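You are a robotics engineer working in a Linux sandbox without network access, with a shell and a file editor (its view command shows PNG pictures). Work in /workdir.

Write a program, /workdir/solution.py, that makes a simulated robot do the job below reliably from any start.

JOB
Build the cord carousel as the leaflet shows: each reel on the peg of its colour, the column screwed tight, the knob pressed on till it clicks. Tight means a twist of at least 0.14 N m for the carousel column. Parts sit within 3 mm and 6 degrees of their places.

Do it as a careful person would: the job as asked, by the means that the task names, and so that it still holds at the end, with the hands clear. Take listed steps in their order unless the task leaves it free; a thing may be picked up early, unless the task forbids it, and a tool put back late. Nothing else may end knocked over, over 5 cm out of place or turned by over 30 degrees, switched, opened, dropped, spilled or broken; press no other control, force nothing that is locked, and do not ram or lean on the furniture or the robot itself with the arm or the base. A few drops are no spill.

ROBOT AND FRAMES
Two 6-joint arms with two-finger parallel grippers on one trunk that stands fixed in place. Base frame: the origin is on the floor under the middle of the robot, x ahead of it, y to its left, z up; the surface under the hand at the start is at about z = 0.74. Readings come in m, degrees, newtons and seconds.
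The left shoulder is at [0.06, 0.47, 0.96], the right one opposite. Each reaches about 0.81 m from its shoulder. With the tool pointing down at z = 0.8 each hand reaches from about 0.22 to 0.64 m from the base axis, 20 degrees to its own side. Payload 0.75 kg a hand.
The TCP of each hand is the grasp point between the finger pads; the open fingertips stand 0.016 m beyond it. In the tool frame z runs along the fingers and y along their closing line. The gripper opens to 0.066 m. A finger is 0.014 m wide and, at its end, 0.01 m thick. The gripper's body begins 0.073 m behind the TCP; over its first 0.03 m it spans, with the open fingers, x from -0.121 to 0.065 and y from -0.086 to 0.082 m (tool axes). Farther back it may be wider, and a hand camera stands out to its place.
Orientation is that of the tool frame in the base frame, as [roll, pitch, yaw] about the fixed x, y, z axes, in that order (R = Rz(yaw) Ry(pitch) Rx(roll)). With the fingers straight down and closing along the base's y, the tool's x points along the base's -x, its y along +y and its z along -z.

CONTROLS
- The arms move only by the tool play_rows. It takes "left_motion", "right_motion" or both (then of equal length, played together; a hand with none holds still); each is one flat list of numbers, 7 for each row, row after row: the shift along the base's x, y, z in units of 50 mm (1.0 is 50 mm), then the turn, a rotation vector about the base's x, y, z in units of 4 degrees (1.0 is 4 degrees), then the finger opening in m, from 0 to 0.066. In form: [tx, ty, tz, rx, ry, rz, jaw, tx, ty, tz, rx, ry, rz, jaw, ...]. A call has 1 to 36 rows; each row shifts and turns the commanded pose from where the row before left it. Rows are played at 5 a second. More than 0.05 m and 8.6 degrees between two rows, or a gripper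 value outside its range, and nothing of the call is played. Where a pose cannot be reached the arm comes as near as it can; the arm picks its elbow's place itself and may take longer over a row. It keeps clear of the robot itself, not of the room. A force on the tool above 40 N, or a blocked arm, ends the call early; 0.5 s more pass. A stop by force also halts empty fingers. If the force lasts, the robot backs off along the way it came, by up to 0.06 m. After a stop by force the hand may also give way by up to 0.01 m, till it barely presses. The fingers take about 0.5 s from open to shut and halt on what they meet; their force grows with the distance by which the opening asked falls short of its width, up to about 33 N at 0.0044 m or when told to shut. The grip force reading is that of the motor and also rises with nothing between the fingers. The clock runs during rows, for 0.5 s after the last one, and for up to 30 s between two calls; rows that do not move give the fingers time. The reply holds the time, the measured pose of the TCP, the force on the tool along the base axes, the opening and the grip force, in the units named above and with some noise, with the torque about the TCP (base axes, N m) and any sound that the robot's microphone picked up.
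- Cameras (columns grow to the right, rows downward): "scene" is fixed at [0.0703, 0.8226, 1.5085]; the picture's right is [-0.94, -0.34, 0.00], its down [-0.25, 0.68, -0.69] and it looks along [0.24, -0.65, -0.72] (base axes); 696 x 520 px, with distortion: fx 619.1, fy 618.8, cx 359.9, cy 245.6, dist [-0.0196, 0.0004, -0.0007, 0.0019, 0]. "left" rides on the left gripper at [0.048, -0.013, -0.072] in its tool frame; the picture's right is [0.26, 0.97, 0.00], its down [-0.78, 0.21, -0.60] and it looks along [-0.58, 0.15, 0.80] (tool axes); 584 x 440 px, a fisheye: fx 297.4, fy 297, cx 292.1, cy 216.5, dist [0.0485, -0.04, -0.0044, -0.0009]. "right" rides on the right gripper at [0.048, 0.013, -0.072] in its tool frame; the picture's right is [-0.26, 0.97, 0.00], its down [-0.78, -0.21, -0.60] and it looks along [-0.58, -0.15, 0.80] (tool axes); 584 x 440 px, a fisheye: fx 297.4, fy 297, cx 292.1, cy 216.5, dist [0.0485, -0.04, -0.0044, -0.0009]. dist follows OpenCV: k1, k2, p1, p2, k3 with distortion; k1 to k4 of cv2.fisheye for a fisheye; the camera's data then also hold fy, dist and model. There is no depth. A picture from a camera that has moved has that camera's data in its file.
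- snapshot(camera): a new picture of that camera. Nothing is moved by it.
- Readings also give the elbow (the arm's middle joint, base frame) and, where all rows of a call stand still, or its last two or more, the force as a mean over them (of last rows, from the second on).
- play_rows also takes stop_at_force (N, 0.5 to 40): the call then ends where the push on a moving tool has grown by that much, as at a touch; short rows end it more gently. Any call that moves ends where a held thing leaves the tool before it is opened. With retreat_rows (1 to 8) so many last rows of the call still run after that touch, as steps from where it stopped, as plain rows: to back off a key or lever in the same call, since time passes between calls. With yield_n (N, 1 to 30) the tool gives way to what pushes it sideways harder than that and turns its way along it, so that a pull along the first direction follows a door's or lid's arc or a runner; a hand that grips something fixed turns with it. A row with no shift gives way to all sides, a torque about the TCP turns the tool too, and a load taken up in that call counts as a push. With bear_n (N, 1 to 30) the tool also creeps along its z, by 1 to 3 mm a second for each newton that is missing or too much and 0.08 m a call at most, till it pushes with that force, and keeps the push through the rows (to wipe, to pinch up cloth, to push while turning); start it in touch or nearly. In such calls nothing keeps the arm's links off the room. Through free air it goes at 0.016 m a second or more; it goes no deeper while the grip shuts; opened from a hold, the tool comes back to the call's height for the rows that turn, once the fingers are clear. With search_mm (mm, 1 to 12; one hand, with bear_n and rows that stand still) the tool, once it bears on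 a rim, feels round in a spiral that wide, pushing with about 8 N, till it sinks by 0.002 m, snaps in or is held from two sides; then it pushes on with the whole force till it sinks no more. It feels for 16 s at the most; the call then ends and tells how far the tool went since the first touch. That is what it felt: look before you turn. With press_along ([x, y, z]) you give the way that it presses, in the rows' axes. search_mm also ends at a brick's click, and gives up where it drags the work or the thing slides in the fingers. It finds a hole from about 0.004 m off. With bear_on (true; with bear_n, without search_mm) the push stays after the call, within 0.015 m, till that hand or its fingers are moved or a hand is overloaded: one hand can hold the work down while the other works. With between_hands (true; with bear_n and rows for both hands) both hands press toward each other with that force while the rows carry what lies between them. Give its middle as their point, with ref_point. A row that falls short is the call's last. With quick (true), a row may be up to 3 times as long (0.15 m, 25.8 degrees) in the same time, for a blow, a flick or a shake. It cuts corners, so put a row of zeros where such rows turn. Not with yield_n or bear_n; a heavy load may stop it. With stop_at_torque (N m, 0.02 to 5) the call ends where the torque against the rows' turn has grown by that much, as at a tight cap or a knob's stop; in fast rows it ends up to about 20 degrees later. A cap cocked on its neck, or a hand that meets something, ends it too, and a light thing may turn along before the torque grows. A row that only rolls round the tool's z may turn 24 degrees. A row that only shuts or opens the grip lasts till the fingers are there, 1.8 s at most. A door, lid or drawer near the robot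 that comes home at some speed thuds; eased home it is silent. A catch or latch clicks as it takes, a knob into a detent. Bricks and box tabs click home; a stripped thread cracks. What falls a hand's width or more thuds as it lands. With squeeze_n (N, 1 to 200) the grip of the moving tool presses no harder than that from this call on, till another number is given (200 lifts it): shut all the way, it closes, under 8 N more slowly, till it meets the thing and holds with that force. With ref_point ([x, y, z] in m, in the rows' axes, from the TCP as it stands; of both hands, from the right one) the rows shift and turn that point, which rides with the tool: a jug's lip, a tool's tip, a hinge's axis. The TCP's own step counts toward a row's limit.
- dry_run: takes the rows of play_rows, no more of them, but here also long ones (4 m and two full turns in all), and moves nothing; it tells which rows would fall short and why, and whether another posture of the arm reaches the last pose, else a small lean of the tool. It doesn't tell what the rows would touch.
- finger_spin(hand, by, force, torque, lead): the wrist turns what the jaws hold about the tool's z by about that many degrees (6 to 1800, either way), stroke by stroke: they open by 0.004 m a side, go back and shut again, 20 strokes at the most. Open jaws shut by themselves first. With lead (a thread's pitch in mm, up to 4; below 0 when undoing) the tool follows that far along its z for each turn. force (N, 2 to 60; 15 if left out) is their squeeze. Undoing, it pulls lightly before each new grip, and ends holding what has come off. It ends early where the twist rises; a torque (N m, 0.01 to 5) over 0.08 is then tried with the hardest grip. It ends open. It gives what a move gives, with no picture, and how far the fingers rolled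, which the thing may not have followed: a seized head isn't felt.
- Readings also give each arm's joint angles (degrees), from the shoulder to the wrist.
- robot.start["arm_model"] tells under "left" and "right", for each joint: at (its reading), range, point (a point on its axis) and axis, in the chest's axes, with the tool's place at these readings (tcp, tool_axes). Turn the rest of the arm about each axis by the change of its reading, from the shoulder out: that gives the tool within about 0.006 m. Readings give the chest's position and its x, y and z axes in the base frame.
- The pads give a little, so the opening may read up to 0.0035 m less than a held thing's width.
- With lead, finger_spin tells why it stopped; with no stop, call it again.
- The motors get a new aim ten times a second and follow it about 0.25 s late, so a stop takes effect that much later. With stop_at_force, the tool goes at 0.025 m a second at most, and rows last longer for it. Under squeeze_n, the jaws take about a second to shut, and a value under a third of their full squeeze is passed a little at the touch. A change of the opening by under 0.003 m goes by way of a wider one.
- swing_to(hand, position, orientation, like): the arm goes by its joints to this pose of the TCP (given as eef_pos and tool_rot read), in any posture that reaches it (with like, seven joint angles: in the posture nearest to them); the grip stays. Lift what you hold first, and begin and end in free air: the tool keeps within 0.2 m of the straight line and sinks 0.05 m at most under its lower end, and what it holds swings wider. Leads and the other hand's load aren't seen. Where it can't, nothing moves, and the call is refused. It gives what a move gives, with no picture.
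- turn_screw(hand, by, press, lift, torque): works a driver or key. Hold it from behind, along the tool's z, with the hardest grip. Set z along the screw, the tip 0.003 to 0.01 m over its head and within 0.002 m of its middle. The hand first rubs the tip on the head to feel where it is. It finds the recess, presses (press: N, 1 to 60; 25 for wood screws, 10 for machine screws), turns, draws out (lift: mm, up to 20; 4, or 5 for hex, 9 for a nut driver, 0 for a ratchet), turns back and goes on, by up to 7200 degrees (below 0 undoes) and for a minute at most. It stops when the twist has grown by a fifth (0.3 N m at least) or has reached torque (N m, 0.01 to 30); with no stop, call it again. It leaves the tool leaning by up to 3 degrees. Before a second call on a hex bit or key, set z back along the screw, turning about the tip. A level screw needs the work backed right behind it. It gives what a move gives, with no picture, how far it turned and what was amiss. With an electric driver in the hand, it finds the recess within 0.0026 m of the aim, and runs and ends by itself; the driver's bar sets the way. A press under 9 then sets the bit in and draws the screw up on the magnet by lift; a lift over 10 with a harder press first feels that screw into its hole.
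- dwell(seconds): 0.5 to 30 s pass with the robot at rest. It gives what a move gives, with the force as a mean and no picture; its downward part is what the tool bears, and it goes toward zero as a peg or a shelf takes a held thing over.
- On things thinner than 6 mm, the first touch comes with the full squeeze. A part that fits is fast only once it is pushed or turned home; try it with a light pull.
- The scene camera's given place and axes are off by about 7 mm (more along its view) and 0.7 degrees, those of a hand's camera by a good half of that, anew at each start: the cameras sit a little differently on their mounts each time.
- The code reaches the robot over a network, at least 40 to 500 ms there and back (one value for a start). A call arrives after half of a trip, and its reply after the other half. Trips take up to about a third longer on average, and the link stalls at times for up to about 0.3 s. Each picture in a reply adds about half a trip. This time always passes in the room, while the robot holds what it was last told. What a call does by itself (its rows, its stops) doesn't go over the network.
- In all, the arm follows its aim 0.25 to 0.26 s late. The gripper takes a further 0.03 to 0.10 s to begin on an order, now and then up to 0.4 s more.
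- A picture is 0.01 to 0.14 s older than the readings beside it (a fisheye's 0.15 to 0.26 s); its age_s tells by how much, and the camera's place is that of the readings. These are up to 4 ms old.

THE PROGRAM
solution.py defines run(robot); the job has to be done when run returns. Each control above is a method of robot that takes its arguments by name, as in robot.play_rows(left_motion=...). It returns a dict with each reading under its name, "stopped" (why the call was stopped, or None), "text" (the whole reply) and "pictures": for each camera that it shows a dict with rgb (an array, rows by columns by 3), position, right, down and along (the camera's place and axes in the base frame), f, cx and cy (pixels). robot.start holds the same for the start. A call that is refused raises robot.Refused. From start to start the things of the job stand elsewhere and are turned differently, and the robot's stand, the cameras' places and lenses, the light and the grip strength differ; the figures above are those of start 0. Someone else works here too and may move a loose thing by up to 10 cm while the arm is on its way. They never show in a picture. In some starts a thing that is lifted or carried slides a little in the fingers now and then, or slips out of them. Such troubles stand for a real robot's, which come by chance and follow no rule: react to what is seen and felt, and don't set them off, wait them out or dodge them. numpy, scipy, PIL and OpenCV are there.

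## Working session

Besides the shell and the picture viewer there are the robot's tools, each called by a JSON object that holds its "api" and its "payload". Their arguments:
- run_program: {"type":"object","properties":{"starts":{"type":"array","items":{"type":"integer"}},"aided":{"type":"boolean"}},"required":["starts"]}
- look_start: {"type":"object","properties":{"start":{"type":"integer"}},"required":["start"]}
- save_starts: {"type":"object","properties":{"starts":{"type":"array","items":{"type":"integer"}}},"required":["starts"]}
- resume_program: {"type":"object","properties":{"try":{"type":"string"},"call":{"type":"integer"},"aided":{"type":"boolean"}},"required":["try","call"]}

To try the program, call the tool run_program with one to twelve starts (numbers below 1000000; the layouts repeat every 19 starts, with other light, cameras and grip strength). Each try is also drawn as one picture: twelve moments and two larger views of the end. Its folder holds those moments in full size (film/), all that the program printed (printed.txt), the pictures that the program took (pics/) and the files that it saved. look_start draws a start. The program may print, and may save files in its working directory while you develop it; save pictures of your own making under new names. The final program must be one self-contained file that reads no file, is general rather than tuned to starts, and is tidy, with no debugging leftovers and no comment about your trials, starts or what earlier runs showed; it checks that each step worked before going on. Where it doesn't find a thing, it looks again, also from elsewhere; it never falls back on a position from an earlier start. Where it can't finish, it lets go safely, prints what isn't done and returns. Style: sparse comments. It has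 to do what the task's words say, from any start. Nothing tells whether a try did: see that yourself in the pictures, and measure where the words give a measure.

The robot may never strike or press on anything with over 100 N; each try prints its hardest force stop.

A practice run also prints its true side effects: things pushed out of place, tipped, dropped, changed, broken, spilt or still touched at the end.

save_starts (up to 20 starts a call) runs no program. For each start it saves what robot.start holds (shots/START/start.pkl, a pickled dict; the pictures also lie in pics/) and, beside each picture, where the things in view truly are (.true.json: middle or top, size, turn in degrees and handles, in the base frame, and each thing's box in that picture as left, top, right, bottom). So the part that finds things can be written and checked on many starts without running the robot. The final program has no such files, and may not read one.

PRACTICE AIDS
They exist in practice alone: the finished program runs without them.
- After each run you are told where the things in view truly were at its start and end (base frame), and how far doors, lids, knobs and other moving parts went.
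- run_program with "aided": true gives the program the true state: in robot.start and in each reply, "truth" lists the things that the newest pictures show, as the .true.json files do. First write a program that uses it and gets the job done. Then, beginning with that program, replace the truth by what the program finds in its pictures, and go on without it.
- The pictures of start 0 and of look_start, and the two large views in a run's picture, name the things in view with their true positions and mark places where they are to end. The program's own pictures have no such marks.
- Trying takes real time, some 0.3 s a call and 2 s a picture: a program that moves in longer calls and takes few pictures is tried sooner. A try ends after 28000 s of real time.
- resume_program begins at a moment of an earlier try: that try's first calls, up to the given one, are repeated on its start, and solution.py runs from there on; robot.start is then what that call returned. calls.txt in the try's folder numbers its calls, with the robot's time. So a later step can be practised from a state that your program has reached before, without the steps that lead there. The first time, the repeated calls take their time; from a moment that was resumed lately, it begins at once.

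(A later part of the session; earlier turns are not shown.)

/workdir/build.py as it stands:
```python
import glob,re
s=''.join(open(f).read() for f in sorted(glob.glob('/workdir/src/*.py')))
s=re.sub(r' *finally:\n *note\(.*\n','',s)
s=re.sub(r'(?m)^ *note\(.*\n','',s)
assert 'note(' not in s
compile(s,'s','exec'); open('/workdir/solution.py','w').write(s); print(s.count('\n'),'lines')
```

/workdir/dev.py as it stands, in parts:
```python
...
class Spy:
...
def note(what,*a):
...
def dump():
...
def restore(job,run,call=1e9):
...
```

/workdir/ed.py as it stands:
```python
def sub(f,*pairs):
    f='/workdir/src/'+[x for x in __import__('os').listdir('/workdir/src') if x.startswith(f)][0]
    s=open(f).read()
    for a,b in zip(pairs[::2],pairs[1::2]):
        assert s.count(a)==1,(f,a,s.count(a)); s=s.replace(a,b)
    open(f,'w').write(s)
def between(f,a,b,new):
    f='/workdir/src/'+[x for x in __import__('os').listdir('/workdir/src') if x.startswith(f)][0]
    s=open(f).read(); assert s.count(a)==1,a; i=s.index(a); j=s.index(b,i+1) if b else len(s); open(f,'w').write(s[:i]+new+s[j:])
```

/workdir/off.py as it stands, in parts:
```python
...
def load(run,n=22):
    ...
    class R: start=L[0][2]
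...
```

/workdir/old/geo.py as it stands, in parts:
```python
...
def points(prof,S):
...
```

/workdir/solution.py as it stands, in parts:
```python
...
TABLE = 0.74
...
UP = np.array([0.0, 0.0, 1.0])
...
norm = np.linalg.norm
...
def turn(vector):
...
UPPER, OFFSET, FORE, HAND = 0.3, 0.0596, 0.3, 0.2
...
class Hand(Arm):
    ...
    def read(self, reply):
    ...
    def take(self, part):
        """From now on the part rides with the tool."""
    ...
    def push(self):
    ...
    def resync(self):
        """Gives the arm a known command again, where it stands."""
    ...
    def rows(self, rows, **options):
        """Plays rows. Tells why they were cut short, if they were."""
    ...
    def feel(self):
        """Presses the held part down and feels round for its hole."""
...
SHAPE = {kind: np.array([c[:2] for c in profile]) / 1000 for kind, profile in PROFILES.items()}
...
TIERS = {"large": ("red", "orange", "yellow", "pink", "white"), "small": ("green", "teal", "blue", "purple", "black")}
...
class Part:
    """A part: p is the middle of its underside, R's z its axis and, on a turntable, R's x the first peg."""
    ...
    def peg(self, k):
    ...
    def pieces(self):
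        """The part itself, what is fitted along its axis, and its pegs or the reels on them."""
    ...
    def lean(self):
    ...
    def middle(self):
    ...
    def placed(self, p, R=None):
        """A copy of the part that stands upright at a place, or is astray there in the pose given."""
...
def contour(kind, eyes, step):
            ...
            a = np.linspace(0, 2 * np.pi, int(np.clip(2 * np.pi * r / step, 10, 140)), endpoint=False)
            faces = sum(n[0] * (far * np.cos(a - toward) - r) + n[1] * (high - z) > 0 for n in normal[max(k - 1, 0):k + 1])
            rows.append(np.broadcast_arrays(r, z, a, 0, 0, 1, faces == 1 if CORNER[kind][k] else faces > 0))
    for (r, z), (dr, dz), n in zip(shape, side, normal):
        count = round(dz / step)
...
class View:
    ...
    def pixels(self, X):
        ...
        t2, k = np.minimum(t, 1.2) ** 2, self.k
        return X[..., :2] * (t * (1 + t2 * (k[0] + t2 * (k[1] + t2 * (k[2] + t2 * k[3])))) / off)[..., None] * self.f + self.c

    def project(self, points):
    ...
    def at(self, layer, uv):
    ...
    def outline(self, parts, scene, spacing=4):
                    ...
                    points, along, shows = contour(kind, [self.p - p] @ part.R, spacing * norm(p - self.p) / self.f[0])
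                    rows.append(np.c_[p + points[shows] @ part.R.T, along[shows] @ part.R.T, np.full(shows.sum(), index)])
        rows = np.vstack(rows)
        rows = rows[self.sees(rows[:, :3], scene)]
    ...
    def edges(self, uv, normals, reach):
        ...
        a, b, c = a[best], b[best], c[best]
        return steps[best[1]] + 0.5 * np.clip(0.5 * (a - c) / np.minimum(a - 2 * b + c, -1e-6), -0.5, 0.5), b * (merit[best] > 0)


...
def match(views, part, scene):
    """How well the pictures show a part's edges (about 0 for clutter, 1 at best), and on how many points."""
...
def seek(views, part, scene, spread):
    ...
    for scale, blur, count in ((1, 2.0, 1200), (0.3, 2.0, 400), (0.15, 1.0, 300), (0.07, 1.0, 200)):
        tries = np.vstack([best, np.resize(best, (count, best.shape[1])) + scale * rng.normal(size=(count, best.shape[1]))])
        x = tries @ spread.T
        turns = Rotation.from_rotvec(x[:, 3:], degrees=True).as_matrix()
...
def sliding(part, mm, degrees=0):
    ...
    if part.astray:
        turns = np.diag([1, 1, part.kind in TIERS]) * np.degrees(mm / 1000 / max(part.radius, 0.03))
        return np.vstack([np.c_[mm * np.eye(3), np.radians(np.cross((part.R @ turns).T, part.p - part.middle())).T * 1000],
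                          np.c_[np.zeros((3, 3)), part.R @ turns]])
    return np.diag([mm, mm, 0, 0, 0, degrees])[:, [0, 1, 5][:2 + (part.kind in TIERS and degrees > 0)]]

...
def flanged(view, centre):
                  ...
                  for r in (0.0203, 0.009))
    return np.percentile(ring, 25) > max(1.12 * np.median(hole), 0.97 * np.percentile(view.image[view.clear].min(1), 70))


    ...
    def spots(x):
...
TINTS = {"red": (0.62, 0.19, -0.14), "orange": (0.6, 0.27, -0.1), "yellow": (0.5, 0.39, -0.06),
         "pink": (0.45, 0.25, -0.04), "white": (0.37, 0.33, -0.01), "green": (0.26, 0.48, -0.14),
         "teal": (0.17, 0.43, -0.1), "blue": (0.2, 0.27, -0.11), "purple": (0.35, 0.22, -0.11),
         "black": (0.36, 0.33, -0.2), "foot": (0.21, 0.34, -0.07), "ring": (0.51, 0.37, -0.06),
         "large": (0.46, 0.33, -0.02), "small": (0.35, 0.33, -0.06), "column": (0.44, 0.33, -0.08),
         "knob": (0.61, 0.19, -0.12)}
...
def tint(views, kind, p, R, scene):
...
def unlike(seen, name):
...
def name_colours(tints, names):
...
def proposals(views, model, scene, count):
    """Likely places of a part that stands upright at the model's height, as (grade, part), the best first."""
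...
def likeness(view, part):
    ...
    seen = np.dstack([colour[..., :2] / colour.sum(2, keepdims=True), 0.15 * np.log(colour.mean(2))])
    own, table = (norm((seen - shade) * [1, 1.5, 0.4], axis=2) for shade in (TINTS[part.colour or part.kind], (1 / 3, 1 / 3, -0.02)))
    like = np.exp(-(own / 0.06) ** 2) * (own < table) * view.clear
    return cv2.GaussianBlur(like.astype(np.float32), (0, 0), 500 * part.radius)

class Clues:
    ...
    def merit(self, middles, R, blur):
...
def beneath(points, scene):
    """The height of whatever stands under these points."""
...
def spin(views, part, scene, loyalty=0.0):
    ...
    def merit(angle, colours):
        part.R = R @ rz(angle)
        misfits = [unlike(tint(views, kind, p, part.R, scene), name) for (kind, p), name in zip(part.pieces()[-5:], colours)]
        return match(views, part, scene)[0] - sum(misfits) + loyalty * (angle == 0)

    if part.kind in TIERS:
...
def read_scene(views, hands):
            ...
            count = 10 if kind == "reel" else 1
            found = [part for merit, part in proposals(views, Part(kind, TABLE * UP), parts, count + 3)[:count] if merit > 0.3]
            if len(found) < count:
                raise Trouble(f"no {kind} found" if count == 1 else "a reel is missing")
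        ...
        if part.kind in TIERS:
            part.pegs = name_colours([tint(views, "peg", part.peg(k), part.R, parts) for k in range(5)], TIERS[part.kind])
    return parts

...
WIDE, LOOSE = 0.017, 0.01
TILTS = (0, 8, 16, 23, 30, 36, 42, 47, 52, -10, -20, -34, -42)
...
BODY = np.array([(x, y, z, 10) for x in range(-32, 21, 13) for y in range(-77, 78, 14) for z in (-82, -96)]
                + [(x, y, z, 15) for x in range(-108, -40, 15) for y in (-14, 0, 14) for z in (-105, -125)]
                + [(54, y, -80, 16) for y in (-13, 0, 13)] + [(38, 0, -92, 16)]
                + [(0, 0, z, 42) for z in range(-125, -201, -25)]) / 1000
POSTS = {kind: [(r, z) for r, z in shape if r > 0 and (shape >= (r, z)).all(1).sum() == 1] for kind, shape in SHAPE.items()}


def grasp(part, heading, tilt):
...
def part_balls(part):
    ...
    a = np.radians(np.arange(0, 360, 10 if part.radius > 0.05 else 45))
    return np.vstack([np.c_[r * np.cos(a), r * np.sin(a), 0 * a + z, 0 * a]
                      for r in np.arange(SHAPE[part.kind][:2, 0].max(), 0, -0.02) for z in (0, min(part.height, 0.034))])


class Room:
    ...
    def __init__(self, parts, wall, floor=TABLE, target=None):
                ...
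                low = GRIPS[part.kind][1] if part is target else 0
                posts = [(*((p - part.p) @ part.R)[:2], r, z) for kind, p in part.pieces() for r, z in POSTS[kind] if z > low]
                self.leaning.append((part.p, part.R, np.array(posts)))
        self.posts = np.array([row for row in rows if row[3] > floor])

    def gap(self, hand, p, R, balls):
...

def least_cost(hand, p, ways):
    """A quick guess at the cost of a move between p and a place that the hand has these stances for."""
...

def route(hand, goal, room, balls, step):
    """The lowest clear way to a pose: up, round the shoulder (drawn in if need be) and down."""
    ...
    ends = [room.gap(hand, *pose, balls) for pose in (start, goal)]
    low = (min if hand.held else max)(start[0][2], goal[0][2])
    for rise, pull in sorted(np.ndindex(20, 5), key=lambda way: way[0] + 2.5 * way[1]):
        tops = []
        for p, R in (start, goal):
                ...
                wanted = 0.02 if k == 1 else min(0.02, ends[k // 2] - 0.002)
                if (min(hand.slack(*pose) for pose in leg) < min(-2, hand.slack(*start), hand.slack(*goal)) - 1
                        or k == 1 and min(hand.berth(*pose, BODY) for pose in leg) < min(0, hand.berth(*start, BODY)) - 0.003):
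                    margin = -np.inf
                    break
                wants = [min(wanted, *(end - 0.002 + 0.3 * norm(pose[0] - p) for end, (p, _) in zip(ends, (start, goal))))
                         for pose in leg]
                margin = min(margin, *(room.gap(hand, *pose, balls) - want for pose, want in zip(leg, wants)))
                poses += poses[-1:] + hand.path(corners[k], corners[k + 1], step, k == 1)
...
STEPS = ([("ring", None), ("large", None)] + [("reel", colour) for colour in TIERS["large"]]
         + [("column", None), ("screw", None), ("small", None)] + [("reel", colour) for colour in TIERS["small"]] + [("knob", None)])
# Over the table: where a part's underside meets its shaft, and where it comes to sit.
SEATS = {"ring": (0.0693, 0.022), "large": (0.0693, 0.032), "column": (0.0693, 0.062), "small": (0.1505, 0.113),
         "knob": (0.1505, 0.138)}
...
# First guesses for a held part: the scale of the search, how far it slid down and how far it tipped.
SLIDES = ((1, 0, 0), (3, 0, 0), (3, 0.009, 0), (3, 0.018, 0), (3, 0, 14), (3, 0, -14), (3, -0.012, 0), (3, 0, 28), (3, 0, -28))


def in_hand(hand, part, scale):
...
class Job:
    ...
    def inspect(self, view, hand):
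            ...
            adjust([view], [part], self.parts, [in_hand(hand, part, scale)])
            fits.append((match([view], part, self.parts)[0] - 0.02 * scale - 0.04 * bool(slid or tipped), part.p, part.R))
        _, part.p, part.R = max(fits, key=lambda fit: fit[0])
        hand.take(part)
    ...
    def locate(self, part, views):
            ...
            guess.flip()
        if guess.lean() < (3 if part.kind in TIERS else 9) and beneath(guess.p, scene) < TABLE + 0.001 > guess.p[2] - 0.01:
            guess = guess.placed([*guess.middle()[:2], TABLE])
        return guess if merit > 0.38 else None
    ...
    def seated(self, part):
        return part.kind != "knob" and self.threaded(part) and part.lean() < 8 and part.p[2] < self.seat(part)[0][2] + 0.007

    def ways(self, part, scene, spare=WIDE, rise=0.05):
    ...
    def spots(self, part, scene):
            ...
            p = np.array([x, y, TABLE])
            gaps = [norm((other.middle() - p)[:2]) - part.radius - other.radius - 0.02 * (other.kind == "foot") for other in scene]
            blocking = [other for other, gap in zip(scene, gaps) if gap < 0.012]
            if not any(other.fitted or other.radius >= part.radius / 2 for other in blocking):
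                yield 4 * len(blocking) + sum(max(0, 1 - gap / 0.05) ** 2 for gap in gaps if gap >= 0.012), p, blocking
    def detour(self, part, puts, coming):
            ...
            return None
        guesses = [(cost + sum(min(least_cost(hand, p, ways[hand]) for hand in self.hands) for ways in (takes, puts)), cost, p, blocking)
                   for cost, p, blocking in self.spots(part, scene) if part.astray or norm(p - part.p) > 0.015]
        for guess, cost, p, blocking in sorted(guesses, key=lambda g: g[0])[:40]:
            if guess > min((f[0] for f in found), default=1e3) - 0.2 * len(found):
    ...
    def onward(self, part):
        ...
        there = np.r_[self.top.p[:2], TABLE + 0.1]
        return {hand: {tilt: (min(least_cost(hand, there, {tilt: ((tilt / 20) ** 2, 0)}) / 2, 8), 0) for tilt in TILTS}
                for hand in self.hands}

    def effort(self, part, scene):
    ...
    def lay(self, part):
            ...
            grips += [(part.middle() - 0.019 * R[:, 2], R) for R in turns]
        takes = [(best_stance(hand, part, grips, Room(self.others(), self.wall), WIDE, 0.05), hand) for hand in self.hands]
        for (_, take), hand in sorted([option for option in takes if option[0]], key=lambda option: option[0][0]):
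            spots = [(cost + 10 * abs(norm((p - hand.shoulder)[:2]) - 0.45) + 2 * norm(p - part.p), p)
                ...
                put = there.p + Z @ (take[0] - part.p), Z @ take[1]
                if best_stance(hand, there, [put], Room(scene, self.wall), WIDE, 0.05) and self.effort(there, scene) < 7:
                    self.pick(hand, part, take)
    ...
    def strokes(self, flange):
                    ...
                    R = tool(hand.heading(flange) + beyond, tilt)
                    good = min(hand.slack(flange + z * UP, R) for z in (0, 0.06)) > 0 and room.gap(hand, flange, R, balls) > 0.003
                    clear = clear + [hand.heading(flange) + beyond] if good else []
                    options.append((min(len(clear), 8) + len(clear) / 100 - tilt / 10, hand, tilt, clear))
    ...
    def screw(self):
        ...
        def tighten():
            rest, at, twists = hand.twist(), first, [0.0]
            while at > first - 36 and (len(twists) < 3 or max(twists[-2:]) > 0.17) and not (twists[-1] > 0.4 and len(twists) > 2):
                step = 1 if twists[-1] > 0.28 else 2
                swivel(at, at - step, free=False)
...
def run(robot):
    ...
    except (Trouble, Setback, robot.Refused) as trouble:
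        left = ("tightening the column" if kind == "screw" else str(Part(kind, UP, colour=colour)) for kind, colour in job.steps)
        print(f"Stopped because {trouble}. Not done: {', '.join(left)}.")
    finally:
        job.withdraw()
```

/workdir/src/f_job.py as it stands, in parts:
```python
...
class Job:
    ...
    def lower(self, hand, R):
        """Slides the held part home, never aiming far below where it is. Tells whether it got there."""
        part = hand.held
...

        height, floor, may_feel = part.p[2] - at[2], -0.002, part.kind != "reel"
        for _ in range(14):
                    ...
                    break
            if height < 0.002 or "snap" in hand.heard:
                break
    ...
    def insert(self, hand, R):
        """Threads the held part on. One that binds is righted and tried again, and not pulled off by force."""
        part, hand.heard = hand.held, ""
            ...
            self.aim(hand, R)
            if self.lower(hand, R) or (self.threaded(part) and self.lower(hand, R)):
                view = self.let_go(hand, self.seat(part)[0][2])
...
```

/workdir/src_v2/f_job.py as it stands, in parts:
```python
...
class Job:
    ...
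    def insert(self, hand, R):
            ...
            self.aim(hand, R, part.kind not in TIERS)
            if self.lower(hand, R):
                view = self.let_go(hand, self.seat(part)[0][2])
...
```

```bash
cd /workdir; export OMP_NUM_THREADS=1; python - <<'E'
from ed import *
sub('c',
'''            faces = sum(n[0] * (far * np.cos(a - toward) - r) + n[1] * (high - z) > 0 for n in normal[max(k - 1, 0):k + 1])
''','''            faces = sum(n[0] * (far * np.cos(a - toward) - r) + n[1] * (high - z) > 0
                        for n in normal[max(k - 1, 0):k + 1])
''',
'''        return X[..., :2] * (t * (1 + t2 * (k[0] + t2 * (k[1] + t2 * (k[2] + t2 * k[3])))) / off)[..., None] * self.f + self.c
''','''        bent = t * (1 + t2 * (k[0] + t2 * (k[1] + t2 * (k[2] + t2 * k[3]))))
        return X[..., :2] * (bent / off)[..., None] * self.f + self.c
''',
'''                    rows.append(np.c_[p + points[shows] @ part.R.T, along[shows] @ part.R.T, np.full(shows.sum(), index)])
''','''                    points, along = p + points[shows] @ part.R.T, along[shows] @ part.R.T
                    rows.append(np.c_[points, along, np.full(len(points), index)])
''',
'''        return steps[best[1]] + 0.5 * np.clip(0.5 * (a - c) / np.minimum(a - 2 * b + c, -1e-6), -0.5, 0.5), b * (merit[best] > 0)
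''','''        between = np.clip(0.5 * (a - c) / np.minimum(a - 2 * b + c, -1e-6), -0.5, 0.5)
        return steps[best[1]] + 0.5 * between, b * (merit[best] > 0)
''',
'''        tries = np.vstack([best, np.resize(best, (count, best.shape[1])) + scale * rng.normal(size=(count, best.shape[1]))])
''','''        size = count, best.shape[1]
        tries = np.vstack([best, np.resize(best, size) + scale * rng.normal(size=size)])
''',
'''        turns = np.diag([1, 1, part.kind in TIERS]) * np.degrees(mm / 1000 / max(part.radius, 0.03))
        return np.vstack([np.c_[mm * np.eye(3), np.radians(np.cross((part.R @ turns).T, part.p - part.middle())).T * 1000],
                          np.c_[np.zeros((3, 3)), part.R @ turns]])
''','''        turns = part.R @ np.diag([1, 1, part.kind in TIERS]) * np.degrees(mm / 1000 / max(part.radius, 0.03))
        shifts = np.radians(np.cross(turns.T, part.p - part.middle())).T * 1000
        return np.block([[mm * np.eye(3), shifts], [np.zeros((3, 3)), turns]])
''',
'''    return np.percentile(ring, 25) > max(1.12 * np.median(hole), 0.97 * np.percentile(view.image[view.clear].min(1), 70))
''','''    bright = np.percentile(view.image[view.clear].min(1), 70)
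    return np.percentile(ring, 25) > max(1.12 * np.median(hole), 0.97 * bright)
''',
'''    own, table = (norm((seen - shade) * [1, 1.5, 0.4], axis=2) for shade in (TINTS[part.colour or part.kind], (1 / 3, 1 / 3, -0.02)))
''','''    own, table = (norm((seen - shade) * [1, 1.5, 0.4], axis=2)
                  for shade in (TINTS[part.colour or part.kind], (1 / 3, 1 / 3, -0.02)))
''',
'''        misfits = [unlike(tint(views, kind, p, part.R, scene), name) for (kind, p), name in zip(part.pieces()[-5:], colours)]
''','''        misfits = [unlike(tint(views, kind, p, part.R, scene), name)
                   for (kind, p), name in zip(part.pieces()[-5:], colours)]
''',
'''            found = [part for merit, part in proposals(views, Part(kind, TABLE * UP), parts, count + 3)[:count] if merit > 0.3]
''','''            best = proposals(views, Part(kind, TABLE * UP), parts, count + 3)[:count]
            found = [part for merit, part in best if merit > 0.3]
''',
'''            part.pegs = name_colours([tint(views, "peg", part.peg(k), part.R, parts) for k in range(5)], TIERS[part.kind])
''','''            tints = [tint(views, "peg", part.peg(k), part.R, parts) for k in range(5)]
            part.pegs = name_colours(tints, TIERS[part.kind])
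''')
sub('e',
'''POSTS = {kind: [(r, z) for r, z in shape if r > 0 and (shape >= (r, z)).all(1).sum() == 1] for kind, shape in SHAPE.items()}
''','''POSTS = {kind: [(r, z) for r, z in shape if r > 0 and (shape >= (r, z)).all(1).sum() == 1]
         for kind, shape in SHAPE.items()}
''',
'''    return np.vstack([np.c_[r * np.cos(a), r * np.sin(a), 0 * a + z, 0 * a]
                      for r in np.arange(SHAPE[part.kind][:2, 0].max(), 0, -0.02) for z in (0, min(part.height, 0.034))])
''','''    radii, heights = np.arange(SHAPE[part.kind][:2, 0].max(), 0, -0.02), (0, min(part.height, 0.034))
    return np.vstack([np.c_[r * np.cos(a), r * np.sin(a), 0 * a + z, 0 * a] for r in radii for z in heights])
''',
'''                posts = [(*((p - part.p) @ part.R)[:2], r, z) for kind, p in part.pieces() for r, z in POSTS[kind] if z > low]
''','''                posts = [(*((p - part.p) @ part.R)[:2], r, z)
                         for kind, p in part.pieces() for r, z in POSTS[kind] if z > low]
''',
'''    low = (min if hand.held else max)(start[0][2], goal[0][2])
''','''    low = (min if hand.held else max)(start[0][2], goal[0][2])
    slack, berth = min(-2, hand.slack(*start), hand.slack(*goal)) - 1, min(0, hand.berth(*start, BODY)) - 0.003
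''',
'''                if (min(hand.slack(*pose) for pose in leg) < min(-2, hand.slack(*start), hand.slack(*goal)) - 1
                        or k == 1 and min(hand.berth(*pose, BODY) for pose in leg) < min(0, hand.berth(*start, BODY)) - 0.003):
''','''                if any(hand.slack(*pose) < slack or (k == 1 and hand.berth(*pose, BODY) < berth) for pose in leg):
''',
'''                wants = [min(wanted, *(end - 0.002 + 0.3 * norm(pose[0] - p) for end, (p, _) in zip(ends, (start, goal))))
                         for pose in leg]
''','''                wants = [min(wanted, ends[0] - 0.002 + 0.3 * norm(p - start[0]),
                             ends[1] - 0.002 + 0.3 * norm(p - goal[0])) for p, _ in leg]
''')
sub('f',
'''         + [("column", None), ("screw", None), ("small", None)] + [("reel", colour) for colour in TIERS["small"]] + [("knob", None)])
''','''         + [("column", None), ("screw", None), ("small", None)] + [("reel", colour) for colour in TIERS["small"]]
         + [("knob", None)])
''',
'''(3, 0, -14), (3, -0.012, 0), (3, 0, 28), (3, 0, -28))
''','''(3, 0, -14), (3, -0.012, 0),
          (3, 0, 28), (3, 0, -28))
''',
'''            fits.append((match([view], part, self.parts)[0] - 0.02 * scale - 0.04 * bool(slid or tipped), part.p, part.R))
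''','''            doubt = 0.02 * scale + 0.04 * bool(slid or tipped)
            fits.append((match([view], part, self.parts)[0] - doubt, part.p, part.R))
''',
'''        if guess.lean() < (3 if part.kind in TIERS else 9) and beneath(guess.p, scene) < TABLE + 0.001 > guess.p[2] - 0.01:
''','''        on_table = max(beneath(guess.p, scene), guess.p[2] - 0.01) < TABLE + 0.001
        if on_table and guess.lean() < (3 if part.kind in TIERS else 9):
''',
'''        return part.kind != "knob" and self.threaded(part) and part.lean() < 8 and part.p[2] < self.seat(part)[0][2] + 0.007
''','''        return (part.kind != "knob" and self.threaded(part) and part.lean() < 8
                and part.p[2] < self.seat(part)[0][2] + 0.007)
''',
'''            gaps = [norm((other.middle() - p)[:2]) - part.radius - other.radius - 0.02 * (other.kind == "foot") for other in scene]
''','''            gaps = [norm((other.middle() - p)[:2]) - part.radius - other.radius - 0.02 * (other.kind == "foot")
                    for other in scene]
''',
'''        guesses = [(cost + sum(min(least_cost(hand, p, ways[hand]) for hand in self.hands) for ways in (takes, puts)), cost, p, blocking)
                   for cost, p, blocking in self.spots(part, scene) if part.astray or norm(p - part.p) > 0.015]
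''','''        guesses = [(cost + least_cost(p, takes) + least_cost(p, puts), cost, p, blocking)
                   for cost, p, blocking in self.spots(part, scene) if part.astray or norm(p - part.p) > 0.015]
''',
'''        return {hand: {tilt: (min(least_cost(hand, there, {tilt: ((tilt / 20) ** 2, 0)}) / 2, 8), 0) for tilt in TILTS}
                for hand in self.hands}
''','''        return {hand: {tilt: (min(least_cost(there, {hand: {tilt: ((tilt / 20) ** 2, 0)}}) / 2, 8), 0)
                       for tilt in TILTS} for hand in self.hands}
''',
'''        takes = [(best_stance(hand, part, grips, Room(self.others(), self.wall), WIDE, 0.05), hand) for hand in self.hands]
''','''        now, then = Room(self.others(), self.wall), Room(scene, self.wall)
        takes = [(best_stance(hand, part, grips, now, WIDE, 0.05), hand) for hand in self.hands]
''',
'[put], Room(scene, self.wall), WIDE, 0.05)','[put], then, WIDE, 0.05)',
'''                    good = min(hand.slack(flange + z * UP, R) for z in (0, 0.06)) > 0 and room.gap(hand, flange, R, balls) > 0.003
''','''                    good = (min(hand.slack(flange + z * UP, R) for z in (0, 0.06)) > 0
                            and room.gap(hand, flange, R, balls) > 0.003)
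''',
'''            while at > first - 36 and (len(twists) < 3 or max(twists[-2:]) > 0.17) and not (twists[-1] > 0.4 and len(twists) > 2):
''','''            while at > first - 36 and (len(twists) < 3 or (max(twists[-2:]) > 0.17 and twists[-1] <= 0.4)):
''')
between('e','def least_cost(','def route(','''def least_cost(p, ways):
    """A quick guess at the cost of a move between p and a place that the hands have these stances for."""
    costs = [np.inf]
    for hand in ways:
        needed = np.degrees(np.arcsin(np.clip((norm(p[:2] - hand.shoulder[:2]) - 0.57) / HAND, 0, 1)))
        costs += [cost + (tilt / 20) ** 2 for tilt, (cost, _) in ways[hand].items() if tilt >= needed or needed == 0]
    return min(costs)


''')
sub('g','''        left = ("tightening the column" if kind == "screw" else str(Part(kind, UP, colour=colour)) for kind, colour in job.steps)
''','''        left = ("tightening the column" if kind == "screw" else str(Part(kind, UP, colour=colour))
                for kind, colour in job.steps)
''')
E
python build.py; awk 'length>120' solution.py; grep -n "least_cost" src/*.py | cut -c1-120; cat t12.py | tail -32; cat off.py | head -20
```

```text
1726 lines
src/e_plan.py:116:def least_cost(p, ways):
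src/f_job.py:253:        guesses = [(cost + least_cost(p, takes) + least_cost(p, puts), cost, p, blocking)
src/f_job.py:268:        return {hand: {tilt: (min(least_cost(there, {hand: {tilt: ((tilt / 20) ** 2, 0)}}) / 2, 8), 0)
def follow(h,poses,**k):
    h.p,h.R=poses[-1]; h.opening=max(h.jaw,GRIPS[h.held.kind][0] if h.held else 0)
    if h.held: h.held.p,h.held.R=h.p+h.R@h.hold[0],h.R@h.hold[1]
    return True
def grip(h,j,**k):
    h.jaw=h.opening=min(j,OPEN); h.heard='snap'
    if j==0:
        q=min([p for p in J[0].parts if not p.fitted],key=lambda p:norm((p.p-h.p)[:2])); h.opening=GRIPS[q.kind][0]-.0015
J=[0]; Hand.resync=lambda h:setattr(h,'heard','snap')
Hand.follow=follow; Hand.grip=grip; Job.look=Job.inspect=lambda *a:None; Job.sight=Job.review=lambda *a:True
def screw(j):
    h,t,a,b=j.strokes(np.r_[j.top.p[:2],TABLE+.11]); note('strokes',h,t,a-b); return True
Job.screw=screw
for s in ([int(a) for a in sys.argv[2:]] or range(19))[int(sys.argv[1])::2]:
    rng=np.random.default_rng(s+int(os.environ.get('SEED',0))); J[0]=j=Job(R0); O=[]; t=time.time()
    for h in j.hands: h.reply={h.side+'_wrist_force':[0,0,0]}; h.errors[:6]=rng.normal(size=6)*[1,1,1.5,2,2,2]
    j.parts=P=[Part(NAME[t['name']],t['centre'][:2]+[TABLE],rz(t['yaw']-90)) for t in truth(s) if t['name'] in NAME]
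    gap=lambda p,q:norm(p.p-q.p)-p.radius-q.radius
    G=min(gap(p,q) for p in P for q in P if p is not q); O.append(f'gap{G*1000:.0f}'); d=np.r_[rng.uniform(-.02,.02),rng.uniform(-.04,.04),0]
    for p in P: p.p=p.p+d; p.p[0]=max(p.p[0],.22)
    for _ in range(600):
        p=P[rng.integers(len(P))]; old=p.p; p.p=old+np.r_[rng.normal(size=2)*(.003 if p.kind=='foot' else .008),0]
        if not(.22<p.p[0] and p.p[0]+p.radius<.73 and p.p[0]<.655 and -.43<p.p[1]<.61 and all(gap(p,q)>G for q in P if q is not p)): p.p=old
        p.R=rz(rng.uniform(0,360))
    for p,c in zip([p for p in P if p.kind=='reel'],rng.permutation(TIERS['large']+TIERS['small'])): p.colour=str(c)
    for p in P: p.pegs=list(TIERS.get(p.kind,()))
    j.top=j.the('foot'); j.top.fitted=True; j.wall=max(p.p[0]+p.radius for p in P)+.025
    j.ground=cv2.convexHull(np.float32([(p.p+p.radius*rz(a)[:,0])[:2] for p in P for a in range(0,360,20)]))
    try: j.build()
    except Trouble as e: O.append("TROUBLE "+str(e)+" "+" ".join(f.name for f in __import__("traceback").extract_tb(e.__traceback__)))
    print(s,round(time.time()-t),*O,flush=True)
    if 'TROUBLE' in O[-1]: pickle.dump([(p.kind,p.p,p.R,p.colour,list(p.pegs),set(p.loaded),p.fitted,list(p.axial)) for p in j.parts],open(f'bad_{s}_{os.environ.get("SEED",0)}.pkl','wb'))
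import pickle,glob,sys,time,os
for f in sorted(glob.glob('src/*.py')): exec(compile(open(f).read(),f,'exec'))
from mont import mont,plot
np.set_printoptions(precision=2,suppress=True,linewidth=200)
NAME={'carousel foot':'foot','thrust ring':'ring','large turntable':'large','small turntable':'small','satin cord reel':'reel','carousel column':'column','carousel knob':'knob'}
def log(run):
    L=pickle.load(open(f'runs/{run}/log.pkl','rb'))
    for e in L:
        if isinstance(e[2],dict):
            for p in (e[2].get('pictures') or {}).values(): p['rgb']=cv2.imdecode(p['rgb'],1)
    return L
def load(run,n=22):
    L=log(run)
    class R: start=L[0][2]
    H={s:Hand(R,s) for s in ('left','right')}; V=[]; T={}
    for name,k,r in L:
        if not isinstance(r,dict): continue
        for t in r.get('truth',[]): T[(t['name'],tuple(t['centre']))]=t
        if name=='snapshot':
            V.append(View(H[k['camera']],r['pictures'][k['camera']]))
```

```bash
cd /workdir; export OMP_NUM_THREADS=1; (SEED=7 timeout 550 python t12.py 0 0 1 2 3 4 5 6 7 8 9 > o0.txt 2>&1 & SEED=7 timeout 550 python t12.py 1 0 1 2 3 4 5 6 7 8 9 > o1.txt 2>&1; wait); cat o0.txt o1.txt | cut -c1-260; cat x9.py x10.py | head -40
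```

```text
0 51 gap29 rin:l0 [pin 2 l-20] lar:l0 red:r36(7.6) ora:l0 yel:l-10 pin:l0 whi:l-10 col:l0 S:l0/280 sma:r30 gre:l-20 tea:l0 blu:l8 pur:l0 bla:l0 kno:- TROUBLE there is no way to move the knob <module> build persist <lambda> fit unblock
2 59 gap23 rin:l-10 lar:l0 red:l0 ora:r-20 yel:l-20 pin:- [pin 17 l52] pin:l0 whi:l8 col:r16 S:l0/280 sma:r0 gre:r16 tea:r16 blu:l0 pur:l8 bla:r0 kno:l8
4 38 gap24 rin:l8 lar:l0 red:l0 ora:l-20 yel:r8 pin:l-10 whi:l-10 col:l0 S:l0/280 sma:r8 gre:l8 tea:r0 blu:l8 pur:r23 bla:r8 kno:l36(7.8)
6 52 gap42 rin:l8 lar:l0 red:r23 ora:l0 yel:l-20 pin:l0 whi:r0 col:l36(8.4) S:l0/280 sma:r16 gre:l-10 tea:l0 blu:r8 pur:l8 bla:- [bla 2 r8] bla:l8 kno:l16
8 48 gap36 rin:l8 lar:l0 red:l0 ora:r30 yel:l-10 pin:l0 whi:l0 [pur 2 r0] col:l52(15.5) S:l0/280 sma:r16 gre:r8 tea:r0 blu:l0 pur:r30 bla:r30 kno:r36(8.5)
1 62 gap30 rin:l-10 lar:l8 red:l-34(8.4) ora:l8 yel:r36(10.9) [yel 1 r0] yel:l-10 pin:r30 whi:l0 col:r30 S:l0/280 sma:r23 gre:l8 tea:l23 blu:- [blu 1 r0] blu:l8 pur:l0 bla:r16 kno:l36(7.9)
3 68 gap20 rin:l8 lar:l0 red:l16 ora:l0 yel:l0 pin:l0 whi:l0 [kno 2 l8] col:l0 S:l0/280 sma:l23 gre:- [gre 0 r0] gre:l0 tea:l-20 blu:l0 pur:l-10 bla:l8 kno:l8
5 41 gap22 rin:l0 lar:l0 red:l0 ora:l0 yel:r36(8.1) pin:r23 whi:r8 col:r36(8.0) S:l0/280 sma:r23 gre:l23 tea:l-10 blu:l0 pur:l0 bla:r30 kno:l23
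7 68 gap38 rin:l42(10.9) lar:l0 red:l0 ora:l0 yel:l8 pin:l-10 whi:l0 [pur 4 l-20] col:l23 S:l0/280 sma:r52(17.4) [sma 3 r0] sma:l16 gre:l-10 tea:- [tea 1 r0] tea:l-10 blu:l-20 pur:l0 bla:l0 kno:l23
9 44 gap34 rin:l0 [kno 4 l23] lar:l8 red:l16 ora:l0 yel:l0 pin:l8 whi:r36(8.5) col:r36(6.7) S:l0/280 sma:r36(6.7) gre:l16 tea:l0 blu:r42(9.6) pur:r23 bla:l16 kno:l8
real_run=run
def run(robot):
    global read_scene
    robot=Spy(robot); seed=int(robot.start['left_eef_pos'][0]*1e4); plain=read_scene; n=[0]; fails=1+seed%2; note('drop','fails',fails)
    def rs(*a):
        n[0]+=1
        if n[0]<=fails: raise Trouble('injected')
        return plain(*a)
    read_scene=rs
    lower=Job.lower; m=[0]
    def low(self,hand,R):
        m[0]+=1
        if m[0] in(2,3,4): return False
        if m[0]==6: raise Trouble('injected')
        return lower(self,hand,R)
    Job.lower=low
    try: real_run(robot)
    finally: dump()
def exile(job,part):
    for hand in job.hands[::-1] if part.p[1]<0 else job.hands:
      for a in (45,40,50,35,30,25,20,15,10,5,0):
        for d in (.732,.725):
            p=np.r_[(hand.shoulder+d*rz(hand.sign*a)[:,0])[:2],TABLE]
            if p[0]>.67 or min(norm(p-h.shoulder*[1,1,0]-TABLE*UP) for h in job.hands)<d-.001 and a>40 or any(norm(p-o.p)<o.radius+part.radius+.04 for o in job.others(part)): continue
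            wall=job.wall; job.wall=max(wall,p[0]+part.radius+.01)
            there=part.placed(p); plan=pairing(job.ways(part,job.parts),job.ways(there,job.others(part)+[there]))
            if plan and plan[2]>=42:
                note('drop','exile',str(part),p*1000,d,plan[1],plan[2]); job.relay(part,(0,there,[],plan)); return True
            job.wall=wall
    return True
def run(robot):
    robot=Spy(robot); job=Job(robot)
    try:
        job.survey()
        for part in (job.the('ring'),job.the('knob'),job.the('reel','red')): job.persist(lambda:exile(job,part))
        job.build(); print('done')
    except Trouble as e: print('TROUBLE',e)
    except Exception: print(traceback.format_exc()[-600:])
    finally: job.withdraw(); dump()
```

```bash
cd /workdir; export OMP_NUM_THREADS=1; cat > t15.py <<'E'
from off import *
import off
off.note=lambda *a:None
class R0:
    start={f'{s}_{k}':v for s,y in (('left',.5),('right',-.5)) for k,v in (('eef_pos',[.3,y,1.]),('tool_rot',[180,0,180]),('opening',.066))}
S=pickle.load(open(sys.argv[1],'rb'))
for kind,p,R,colour,pegs,loaded,fitted,axial in S: print(kind,colour,p*1000,fitted,loaded,axial)
E
python t15.py bad_0_7.pkl
```

```text
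foot None [371.38 126.02 740.  ] True set() []
large None [371.38 126.02 772.  ] True {0, 1, 2, 3, 4} []
small None [371.38 126.02 853.  ] True {0, 1, 2, 3, 4} [('ring', np.float64(0.762)), ('column', np.float64(0.802))]
knob None [639.68   9.13 740.  ] False set() []
```

```bash
cd /workdir; cat > x11.py <<'E'
def run(robot):
    robot=Spy(robot); job=Job(robot); restore(job,'025_start123',197)
    L=[e for e in pickle.load(open('/workdir/runs/025_start123/log.pkl','rb')) if e[0] not in('fit','state')]
    hand=job.active=job.hands[1]; part=job.the('reel','pink'); at,depth=job.seat(part)
    R=job.ways(part.placed(at),job.others(part),LOOSE,depth+.02)[hand][30][1][1]
    hand.read(L[196][2]); hand.take(part); hand.read(robot.start); hand.jaw=0; hand.resync()
    try:
        job.inspect(job.look(hand),hand)
        try: job.insert(hand,R)
        except Setback as s: note('setback',str(s))
        job.steps=job.steps[:2]; job.build(); print('done')
    except Trouble as e: print('TROUBLE',e)
    except Exception: print(traceback.format_exc()[-600:])
    finally: job.withdraw(); dump()
E
cat src/*.py dev.py x11.py > solution.py; sed -n '195,200p' runs/025_start123/calls.txt | cut -c1-150
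```

```text
195 395.6 s play_rows
196 397.3 s play_rows
197 399.4 s play_rows
198 399.6 s snapshot
199 407.2 s play_rows
200 407.4 s snapshot
```

{"api": "resume_program", "payload": {"try": "025_start123", "call": 197}}

```text
start 123: the program ran to its end; ended at 504 s after 60 calls; force stops 0; side effects: none; picture: runs/026_start123/film.png
truly, at the start (base frame, m): carousel foot middle [0.46, 0.05, 0.775], turned -90.0 degrees; thrust ring middle [0.331, 0.041, 0.745], turned -164.0 degrees; large turntable middle [0.627, 0.254, 0.757], turned 8.0 degrees; satin cord reel middle [0.431, -0.375, 0.763], turned -92.0 degrees; satin cord reel middle [0.322, 0.238, 0.763], turned -41.0 degrees; satin cord reel middle [0.408, 0.321, 0.763], turned -156.0 degrees; satin cord reel middle [0.358, -0.177, 0.763], turned 148.0 degrees; satin cord reel middle [0.45, 0.216, 0.763], turned 71.0 degrees; small turntable middle [0.619, -0.294, 0.757], turned -151.0 degrees; satin cord reel middle [0.358, -0.094, 0.763], turned -32.0 degrees; satin cord reel middle [0.519, 0.459, 0.763], turned 99.0 degrees; satin cord reel middle [0.451, -0.101, 0.763], turned -29.0 degrees; satin cord reel middle [0.387, 0.415, 0.763], turned -51.0 degrees; satin cord reel middle [0.36, -0.294, 0.763], turned -67.0 degrees; carousel column middle [0.59, -0.059, 0.787], turned 94.0 degrees; carousel knob middle [0.616, 0.063, 0.761], turned 128.0 degrees
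truly, at the end (base frame, m): carousel foot middle [0.46, 0.05, 0.775], turned -90.0 degrees; large turntable middle [0.46, 0.05, 0.789], turned -22.0 degrees; satin cord reel middle [0.436, -0.009, 0.803], turned -56.0 degrees; satin cord reel middle [0.507, 0.01, 0.803], turned -69.0 degrees; satin cord reel middle [0.513, 0.083, 0.803], turned -175.0 degrees; satin cord reel middle [0.445, 0.111, 0.803], turned -169.0 degrees; satin cord reel middle [0.397, 0.054, 0.803], turned 29.0 degrees; small turntable middle [0.619, -0.294, 0.757], turned -151.0 degrees; satin cord reel middle [0.358, -0.094, 0.763], turned -32.0 degrees; satin cord reel middle [0.519, 0.459, 0.763], turned 99.0 degrees; satin cord reel middle [0.451, -0.101, 0.763], turned -29.0 degrees; satin cord reel middle [0.387, 0.415, 0.763], turned -51.0 degrees; satin cord reel middle [0.36, -0.294, 0.763], turned -67.0 degrees; carousel column middle [0.59, -0.059, 0.787], turned 94.0 degrees; carousel knob middle [0.514, 0.367, 0.761], turned -169.0 degrees
done
```

```bash
cd /workdir; cut -c1-170 runs/026_start123/notes.txt | head -40; python lg.py 026_start123 right 1 16 | cut -c1-150
```

```text
2 400 inspect p1 pink reel [ 7.6  1.5 18.5] [-0.4 -1.7  0.2] (0.23, 0.2, 0.49, 0.51, 0.33, 0.12, 0.28, 0.18, 0.11)
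2 400 setback the pink reel has shifted too far in the fingers
4 402 inspect p2 pink reel [ 0.8 -0.2 -0.8] [ 0.1  0.2 -0.1] (0.67, 0.62)
6 405 set right [ 1.3  0.7 -0. ]
9 408 sight p3 pink reel [-1.3 -0.4  0. ] [0. 0. 0.] (0.63, 179.0)
9 408 plan pink reel (6.1, 'right', 30)
11 411 sight p4 pink reel [-0.1  0.1  0. ] [0. 0. 0.] (0.58, 197.0)
13 414 sight p5 pink reel [0.4 0.2 0. ] [0. 0. 0.] (0.62, 262.0)
13 414 grasp right [-2.2  0.9  1.1]
15 417 shut right 46.7
17 418 inspect p6 pink reel [-1.6  1.3  0. ] [ 0.2 -0.8 -0.1] (0.62, 0.58)
20 430 inspect p7 pink reel [-0.3  0.8  0.4] [-0.3 -0.   0.2] (0.7, 0.66)
20 430 sight p7 large turntable [ 0.4 -0.6  0. ] [0.  0.  0.6] (0.55, 398.0)
23 434 inspect p8 pink reel [ 0.4 -0.6  1.3] [ 0.1  1.6 -0.1] (0.67, 0.64)
23 434 over right [ 1.5 -3.5  2.3]
27 440 settled right [-0.8  1.3  6.2]
28 441 down right [-1.  -0.8 18.3] 22 [-14.5, -19.5, -0.1]
29 443 down right [ 1.8  0.3 11.2] 8 [1.3, 1.6, 3.3]
30 444 down right [0.9 0.2 1.8] 1 [-6.4, -8.9, 3.1]
33 448 sight p9 pink reel [-0.9 -0.2  0. ] [0. 0. 0.] (0.71, 198.0)
33 448 plan white reel (0.1, 'left', 0)
36 462 sight p10 white reel [-0.1  0.4  0. ] [0. 0. 0.] (0.77, 183.0)
38 464 sight p11 white reel [ 0.1 -0.1  0. ] [0. 0. 0.] (0.61, 228.0)
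38 464 grasp left [-0.9 -2.7 -1.6]
40 467 shut left 46.8
42 468 inspect p12 white reel [-1.   0.2  0.1] [-1.2 -0.6 -0. ] (0.55, 0.53, 0.47, 0.3, 0.43, 0.44, 0.41, 0.27, 0.2)
44 474 inspect p13 white reel [-0.3 -0.1  0.5] [1.3 0.1 0. ] (0.58, 0.51, 0.43, 0.32, 0.45, 0.41, 0.46, 0.21, 0.27)
44 474 sight p13 large turntable [0.1 0.3 0. ] [ 0.   0.  -0.5] (0.74, 494.0)
47 479 inspect p14 white reel [ 0.2  0.5 -0.2] [-0.3 -0.  -0. ] (0.59, 0.52, 0.49, 0.37, 0.49, 0.49, 0.48, 0.27, 0.27)
47 479 over left [0.6 0.3 9.4]
51 484 settled left [-0.9  0.2  3.7]
52 486 down left [ 0.2 -0.9 21.5] 20 [1.1, -2.2, 3.9]
53 487 down left [ 0.1 -0.1 12.6] 12 [-0.4, 0.2, 3.5]
54 488 down left [0.1 0.2 3. ] 3 [-1.3, 2.0, 3.2]
55 489 down left [ 0.6 -0.4 -0.5] -2 [0.8, -2.3, 5.8]
58 494 sight p15 white reel [-0.8  0.2  0. ] [0. 0. 0.] (0.79, 180.0)
1 swing_to {'hand': 'right', 'position': [0.356508410188535, -0.17410804600273247, 0.7967986027894898], 'orientation': [177.25025062648976, 29.9927447
     399.6 [0.3541, -0.1782, 0.7911] [54.5, 22.8, 0.0, 123.2, -60.3, 23.7, 102.6] [0.2, -0.8, 1.2] [0.04, 0.05, -0.04] 0.0464 32.7
2 snapshot {'camera': 'right'} 
3 play_rows {} (3, array([ -7.11, -19.31,  17.39,  -0.69,   1.58,  -0.3 ]), 0.0)
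     402.0 [0.3471, -0.1951, 0.8052] [53.1, 18.4, 0.0, 125.7, -51.7, 24.3, 92.6] [5.8, 7.1, -7.0] [0.18, -0.03, 0.18] 0.0464 32.7
4 snapshot {'camera': 'right'} 
5 play_rows {} (2, array([ -0.86,  -0.25, -16.91,  -0.32,   0.34,   0.2 ]), 0.0)
     403.7 [0.3477, -0.1953, 0.7953] [52.9, 20.1, 0.0, 125.8, -54.7, 23.1, 95.9] [-1.1, -0.4, 4.1] [-0.19, -0.01, -0.11] 0.0464 32.8
6 play_rows {} (2, array([-0.25,  0.62, -6.92,  0.02, -0.14,  0.08]), 0.0)
     404.8 [0.35, -0.1937, 0.7911] [52.9, 21.0, 0.0, 125.9, -58.9, 22.3, 100.5] [0.0, 0.2, 7.0] [-0.11, -0.06, -0.12] 0.0464 33.0
7 play_rows {} (4, array([0., 0., 0., 0., 0., 0.]), 0.059000000000000004)
     406.5 [0.3496, -0.1943, 0.7898] [52.9, 21.2, 0.0, 126.0, -59.1, 22.2, 100.5] [1.3, 1.0, 4.0] [-0.15, -0.03, -0.19] 0.0588 0.1
8 play_rows {} (6, array([-9.26, -0.69, 51.68,  0.92, -0.57,  0.  ]), 0.059000000000000004)
     408.4 [0.3359, -0.1962, 0.8326] [54.5, 12.8, 0.0, 127.2, -46.4, 27.1, 88.2] [5.3, 6.9, -6.2] [0.18, -0.09, 0.13] 0.0588 0.0
9 snapshot {'camera': 'right'} 
10 play_rows {} (5, array([ -0.7 ,   0.48, -24.71,  -0.07,  -0.7 ,  -1.95]), 0.066)
     411.4 [0.3364, -0.1933, 0.8153] [55.7, 16.2, 0.0, 127.7, -55.7, 25.9, 100.6] [0.8, 2.5, 3.9] [-0.16, 0.0, -0.16] 0.0657 0.1
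11 snapshot {'camera': 'right'} 
12 play_rows {} (5, array([ 15.2 ,   4.07, -41.36,   0.33,  -0.33,  -0.28]), 0.066)
     413.7 [0.3475, -0.1931, 0.7729] [54.1, 24.4, 0.0, 126.3, -69.3, 22.1, 113.9] [-4.3, -4.9, 4.0] [-0.12, -0.05, -0.14] 0.0657 0.1
13 snapshot {'camera': 'right'} 
14 play_rows {} (2, array([ 1.29, -0.35, -0.55, -0.28, -0.04,  0.28]), 0.066)
     415.2 [0.3498, -0.1929, 0.7718] [53.9, 24.8, 0.0, 125.7, -68.9, 22.2, 113.1] [-3.2, -2.8, 3.4] [-0.1, -0.02, -0.1] 0.0657 0.0
15 play_rows {} (4, array([0, 0, 0, 0, 0, 0]), 0)
     416.9 [0.3512, -0.1924, 0.7721] [53.8, 24.8, 0.0, 125.7, -69.9, 22.1, 113.8] [-1.4, -1.4, 4.0] [-0.13, -0.06, -0.15] 0.0467 33.1
16 play_rows {} (4, array([ 0.19, -1.22, 25.92,  0.35, -0.56, -0.14]), 0.0)
     418.4 [0.3508, -0.1942, 0.7909] [53.8, 21.5, 0.0, 125.7, -61.7, 23.9, 105.4] [4.3, 6.7, -6.3] [-0.11, -0.01, -0.19] 0.0467 32.8
```

```bash
cd /workdir; cat > x12.py <<'E'
def run(robot):
    robot=Spy(robot); job=Job(robot); restore(job,'025_start131',74)
    L=[e for e in pickle.load(open('/workdir/runs/025_start131/log.pkl','rb')) if e[0] not in('fit','state')]
    hand=job.active=job.hands[0]; part=job.the('ring'); at,depth=job.seat(part)
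    hand.read(L[66][2]); R=hand.R; hand.read(L[73][2]); hand.take(part); hand.jaw=0
    k=L[72][1]; p,A=np.array(k['position']),Rotation.from_euler('xyz',k['orientation'],degrees=True).as_matrix()
    for r in np.reshape(L[73][1]['left_motion'],(-1,7)): p=p+r[:3]*.05; A=turn(r[3:6]*4)@A
    hand.aim=p,A
    try:
        note('threaded',job.threaded(part)); note('second',job.lower(hand,R)); job.confirm(job.let_go(hand,at[2]),part,1.5,2)
    except Exception: print(traceback.format_exc()[-600:])
    finally: job.withdraw(); dump()
E
cat src/*.py dev.py x12.py > solution.py
```

```text
(no output)
```

{"api": "resume_program", "payload": {"try": "025_start131", "call": 73}}

```text
start 131: the program ran to its end; ended at 197 s after 5 calls; force stops 0; side effects: none; picture: runs/027_start131/film.png
truly, at the start (base frame, m): carousel foot middle [0.492, 0.017, 0.775], turned -95.0 degrees; thrust ring middle [0.624, 0.042, 0.745], turned -154.0 degrees; large turntable middle [0.578, 0.241, 0.757], turned -72.0 degrees; satin cord reel middle [0.356, -0.161, 0.763], turned -74.0 degrees; satin cord reel middle [0.348, 0.168, 0.763], turned 88.0 degrees; satin cord reel middle [0.406, 0.357, 0.763], turned 71.0 degrees; satin cord reel middle [0.496, -0.283, 0.763], turned 35.0 degrees; satin cord reel middle [0.365, 0.457, 0.763], turned -107.0 degrees; small turntable middle [0.644, -0.187, 0.757], turned 1.0 degrees; satin cord reel middle [0.356, -0.036, 0.763], turned 133.0 degrees; satin cord reel middle [0.541, 0.449, 0.763], turned 123.0 degrees; satin cord reel middle [0.436, -0.173, 0.763], turned 21.0 degrees; satin cord reel middle [0.367, 0.277, 0.763], turned 32.0 degrees; satin cord reel middle [0.409, -0.253, 0.763], turned -9.0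 degrees; carousel column middle [0.326, 0.102, 0.787], turned -159.0 degrees; carousel knob middle [0.412, 0.199, 0.761], turned 29.0 degrees
truly, at the end (base frame, m): carousel foot middle [0.489, 0.02, 0.775], turned -94.0 degrees; thrust ring middle [0.489, 0.02, 0.767], turned -180.0 degrees; large turntable middle [0.578, 0.241, 0.757], turned -72.0 degrees; satin cord reel middle [0.356, -0.161, 0.763], turned -74.0 degrees; satin cord reel middle [0.348, 0.168, 0.763], turned 88.0 degrees; satin cord reel middle [0.406, 0.357, 0.763], turned 71.0 degrees; satin cord reel middle [0.496, -0.283, 0.763], turned 35.0 degrees; satin cord reel middle [0.365, 0.457, 0.763], turned -107.0 degrees; small turntable middle [0.644, -0.187, 0.757], turned 1.0 degrees; satin cord reel middle [0.356, -0.036, 0.763], turned 133.0 degrees; satin cord reel middle [0.541, 0.449, 0.763], turned 123.0 degrees; satin cord reel middle [0.436, -0.173, 0.763], turned 21.0 degrees; satin cord reel middle [0.367, 0.277, 0.763], turned 32.0 degrees; satin cord reel middle [0.409, -0.253, 0.763], turned -9.0 degrees; carousel column middle [0.326, 0.102, 0.787], turned -159.0 degrees; carousel knob middle [0.412, 0.199, 0.761], turned 29.0 degrees
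```

```bash
cd /workdir; cut -c1-170 runs/027_start131/notes.txt | head -40
```

```text
0 0 threaded True
1 185 down left [-3.   3.4  0.8] 10 [0.7, 1.2, 4.4]
1 185 second True
4 189 sight p1 ring [ 0.  -0.1  0. ] [0. 0. 0.] (0.74, 124.0)
```

```bash
cd /workdir; python - <<'E'
from ed import *
between('f','        height, floor, may_feel = part.p[2] - at[2], -0.002, part.kind','            if height < 0.002 or "snap" in hand.heard:','''        height, floor, stalls = part.p[2] - at[2], -0.002, 0
        for _ in range(16):
            before, z = height, max(height - 0.01, floor)
            height = sink(z)
            floor = -0.005 if z == floor else floor
            if (before - height < 0.002 and height - z > 0.0065) or hand.push() > 22:
                stalls += 1
                if height < 0.0035 or stalls > (self.threaded(part) if part.kind == "reel" else 2):
                    break
                if stalls == 1:
                    self.inspect(self.look(hand), hand)
                else:
                    hand.feel()
                    note("felt", hand, (part.p - at) * 1000)
                height, floor = part.p[2] - at[2], -0.002
                if height < 0.003:
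                    break
''')
sub('f','if self.lower(hand, R) or (self.threaded(part) and self.lower(hand, R)):','if self.lower(hand, R):',
'"""Threads the held part on. One that binds is righted and tried again, and not pulled off by force."""','"""Threads the held part on. One that binds far down its shaft is not pulled off again."""',
'"""Slides the held part home, never aiming far below where it is. Tells whether it got there."""','"""Slides the held part home. Where it stalls, rights it and then feels round. Tells whether it got there."""')
E
sed -n '/def lower/,/def insert/p' src/f_job.py; cat src/*.py dev.py x4.py > solution.py; python -c "compile(open('solution.py').read(),'s','exec')"
```

```text
    def lower(self, hand, R):
        """Slides the held part home. Where it stalls, rights it and then feels round. Tells whether it got there."""
        part = hand.held
        at, depth = self.seat(part)

        def sink(z):
            try:
                hand.move(*hand.carrying(at + z * UP, R), step=0.008, free=False, rest=1)
            except Setback:
                if not hand.held:
                    raise
            note("down", hand, (part.p - at) * 1000, round(z * 1000), hand.reply[hand.side + "_wrist_force"])
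            return part.p[2] - at[2]

        height, floor, stalls = part.p[2] - at[2], -0.002, 0
        for _ in range(16):
            before, z = height, max(height - 0.01, floor)
            height = sink(z)
            floor = -0.005 if z == floor else floor
            if (before - height < 0.002 and height - z > 0.0065) or hand.push() > 22:
                stalls += 1
                if height < 0.0035 or stalls > (self.threaded(part) if part.kind == "reel" else 2):
                    break
                if stalls == 1:
                    self.inspect(self.look(hand), hand)
                else:
                    hand.feel()
                    note("felt", hand, (part.p - at) * 1000)
                height, floor = part.p[2] - at[2], -0.002
                if height < 0.003:
                    break
            if height < 0.002 or "snap" in hand.heard:
                break
        if part.kind == "knob":
            for z in np.arange(floor, -0.025, -0.003):
                if "snap" in hand.heard or hand.push() > 27 or sink(z) > 0.006:
                    break
            hand.resync()
            return "snap" in hand.heard
        if abs(height) > 0.002:
            self.inspect(self.look(hand), hand)
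        return part.p[2] - at[2] < 0.004

    def insert(self, hand, R):
```

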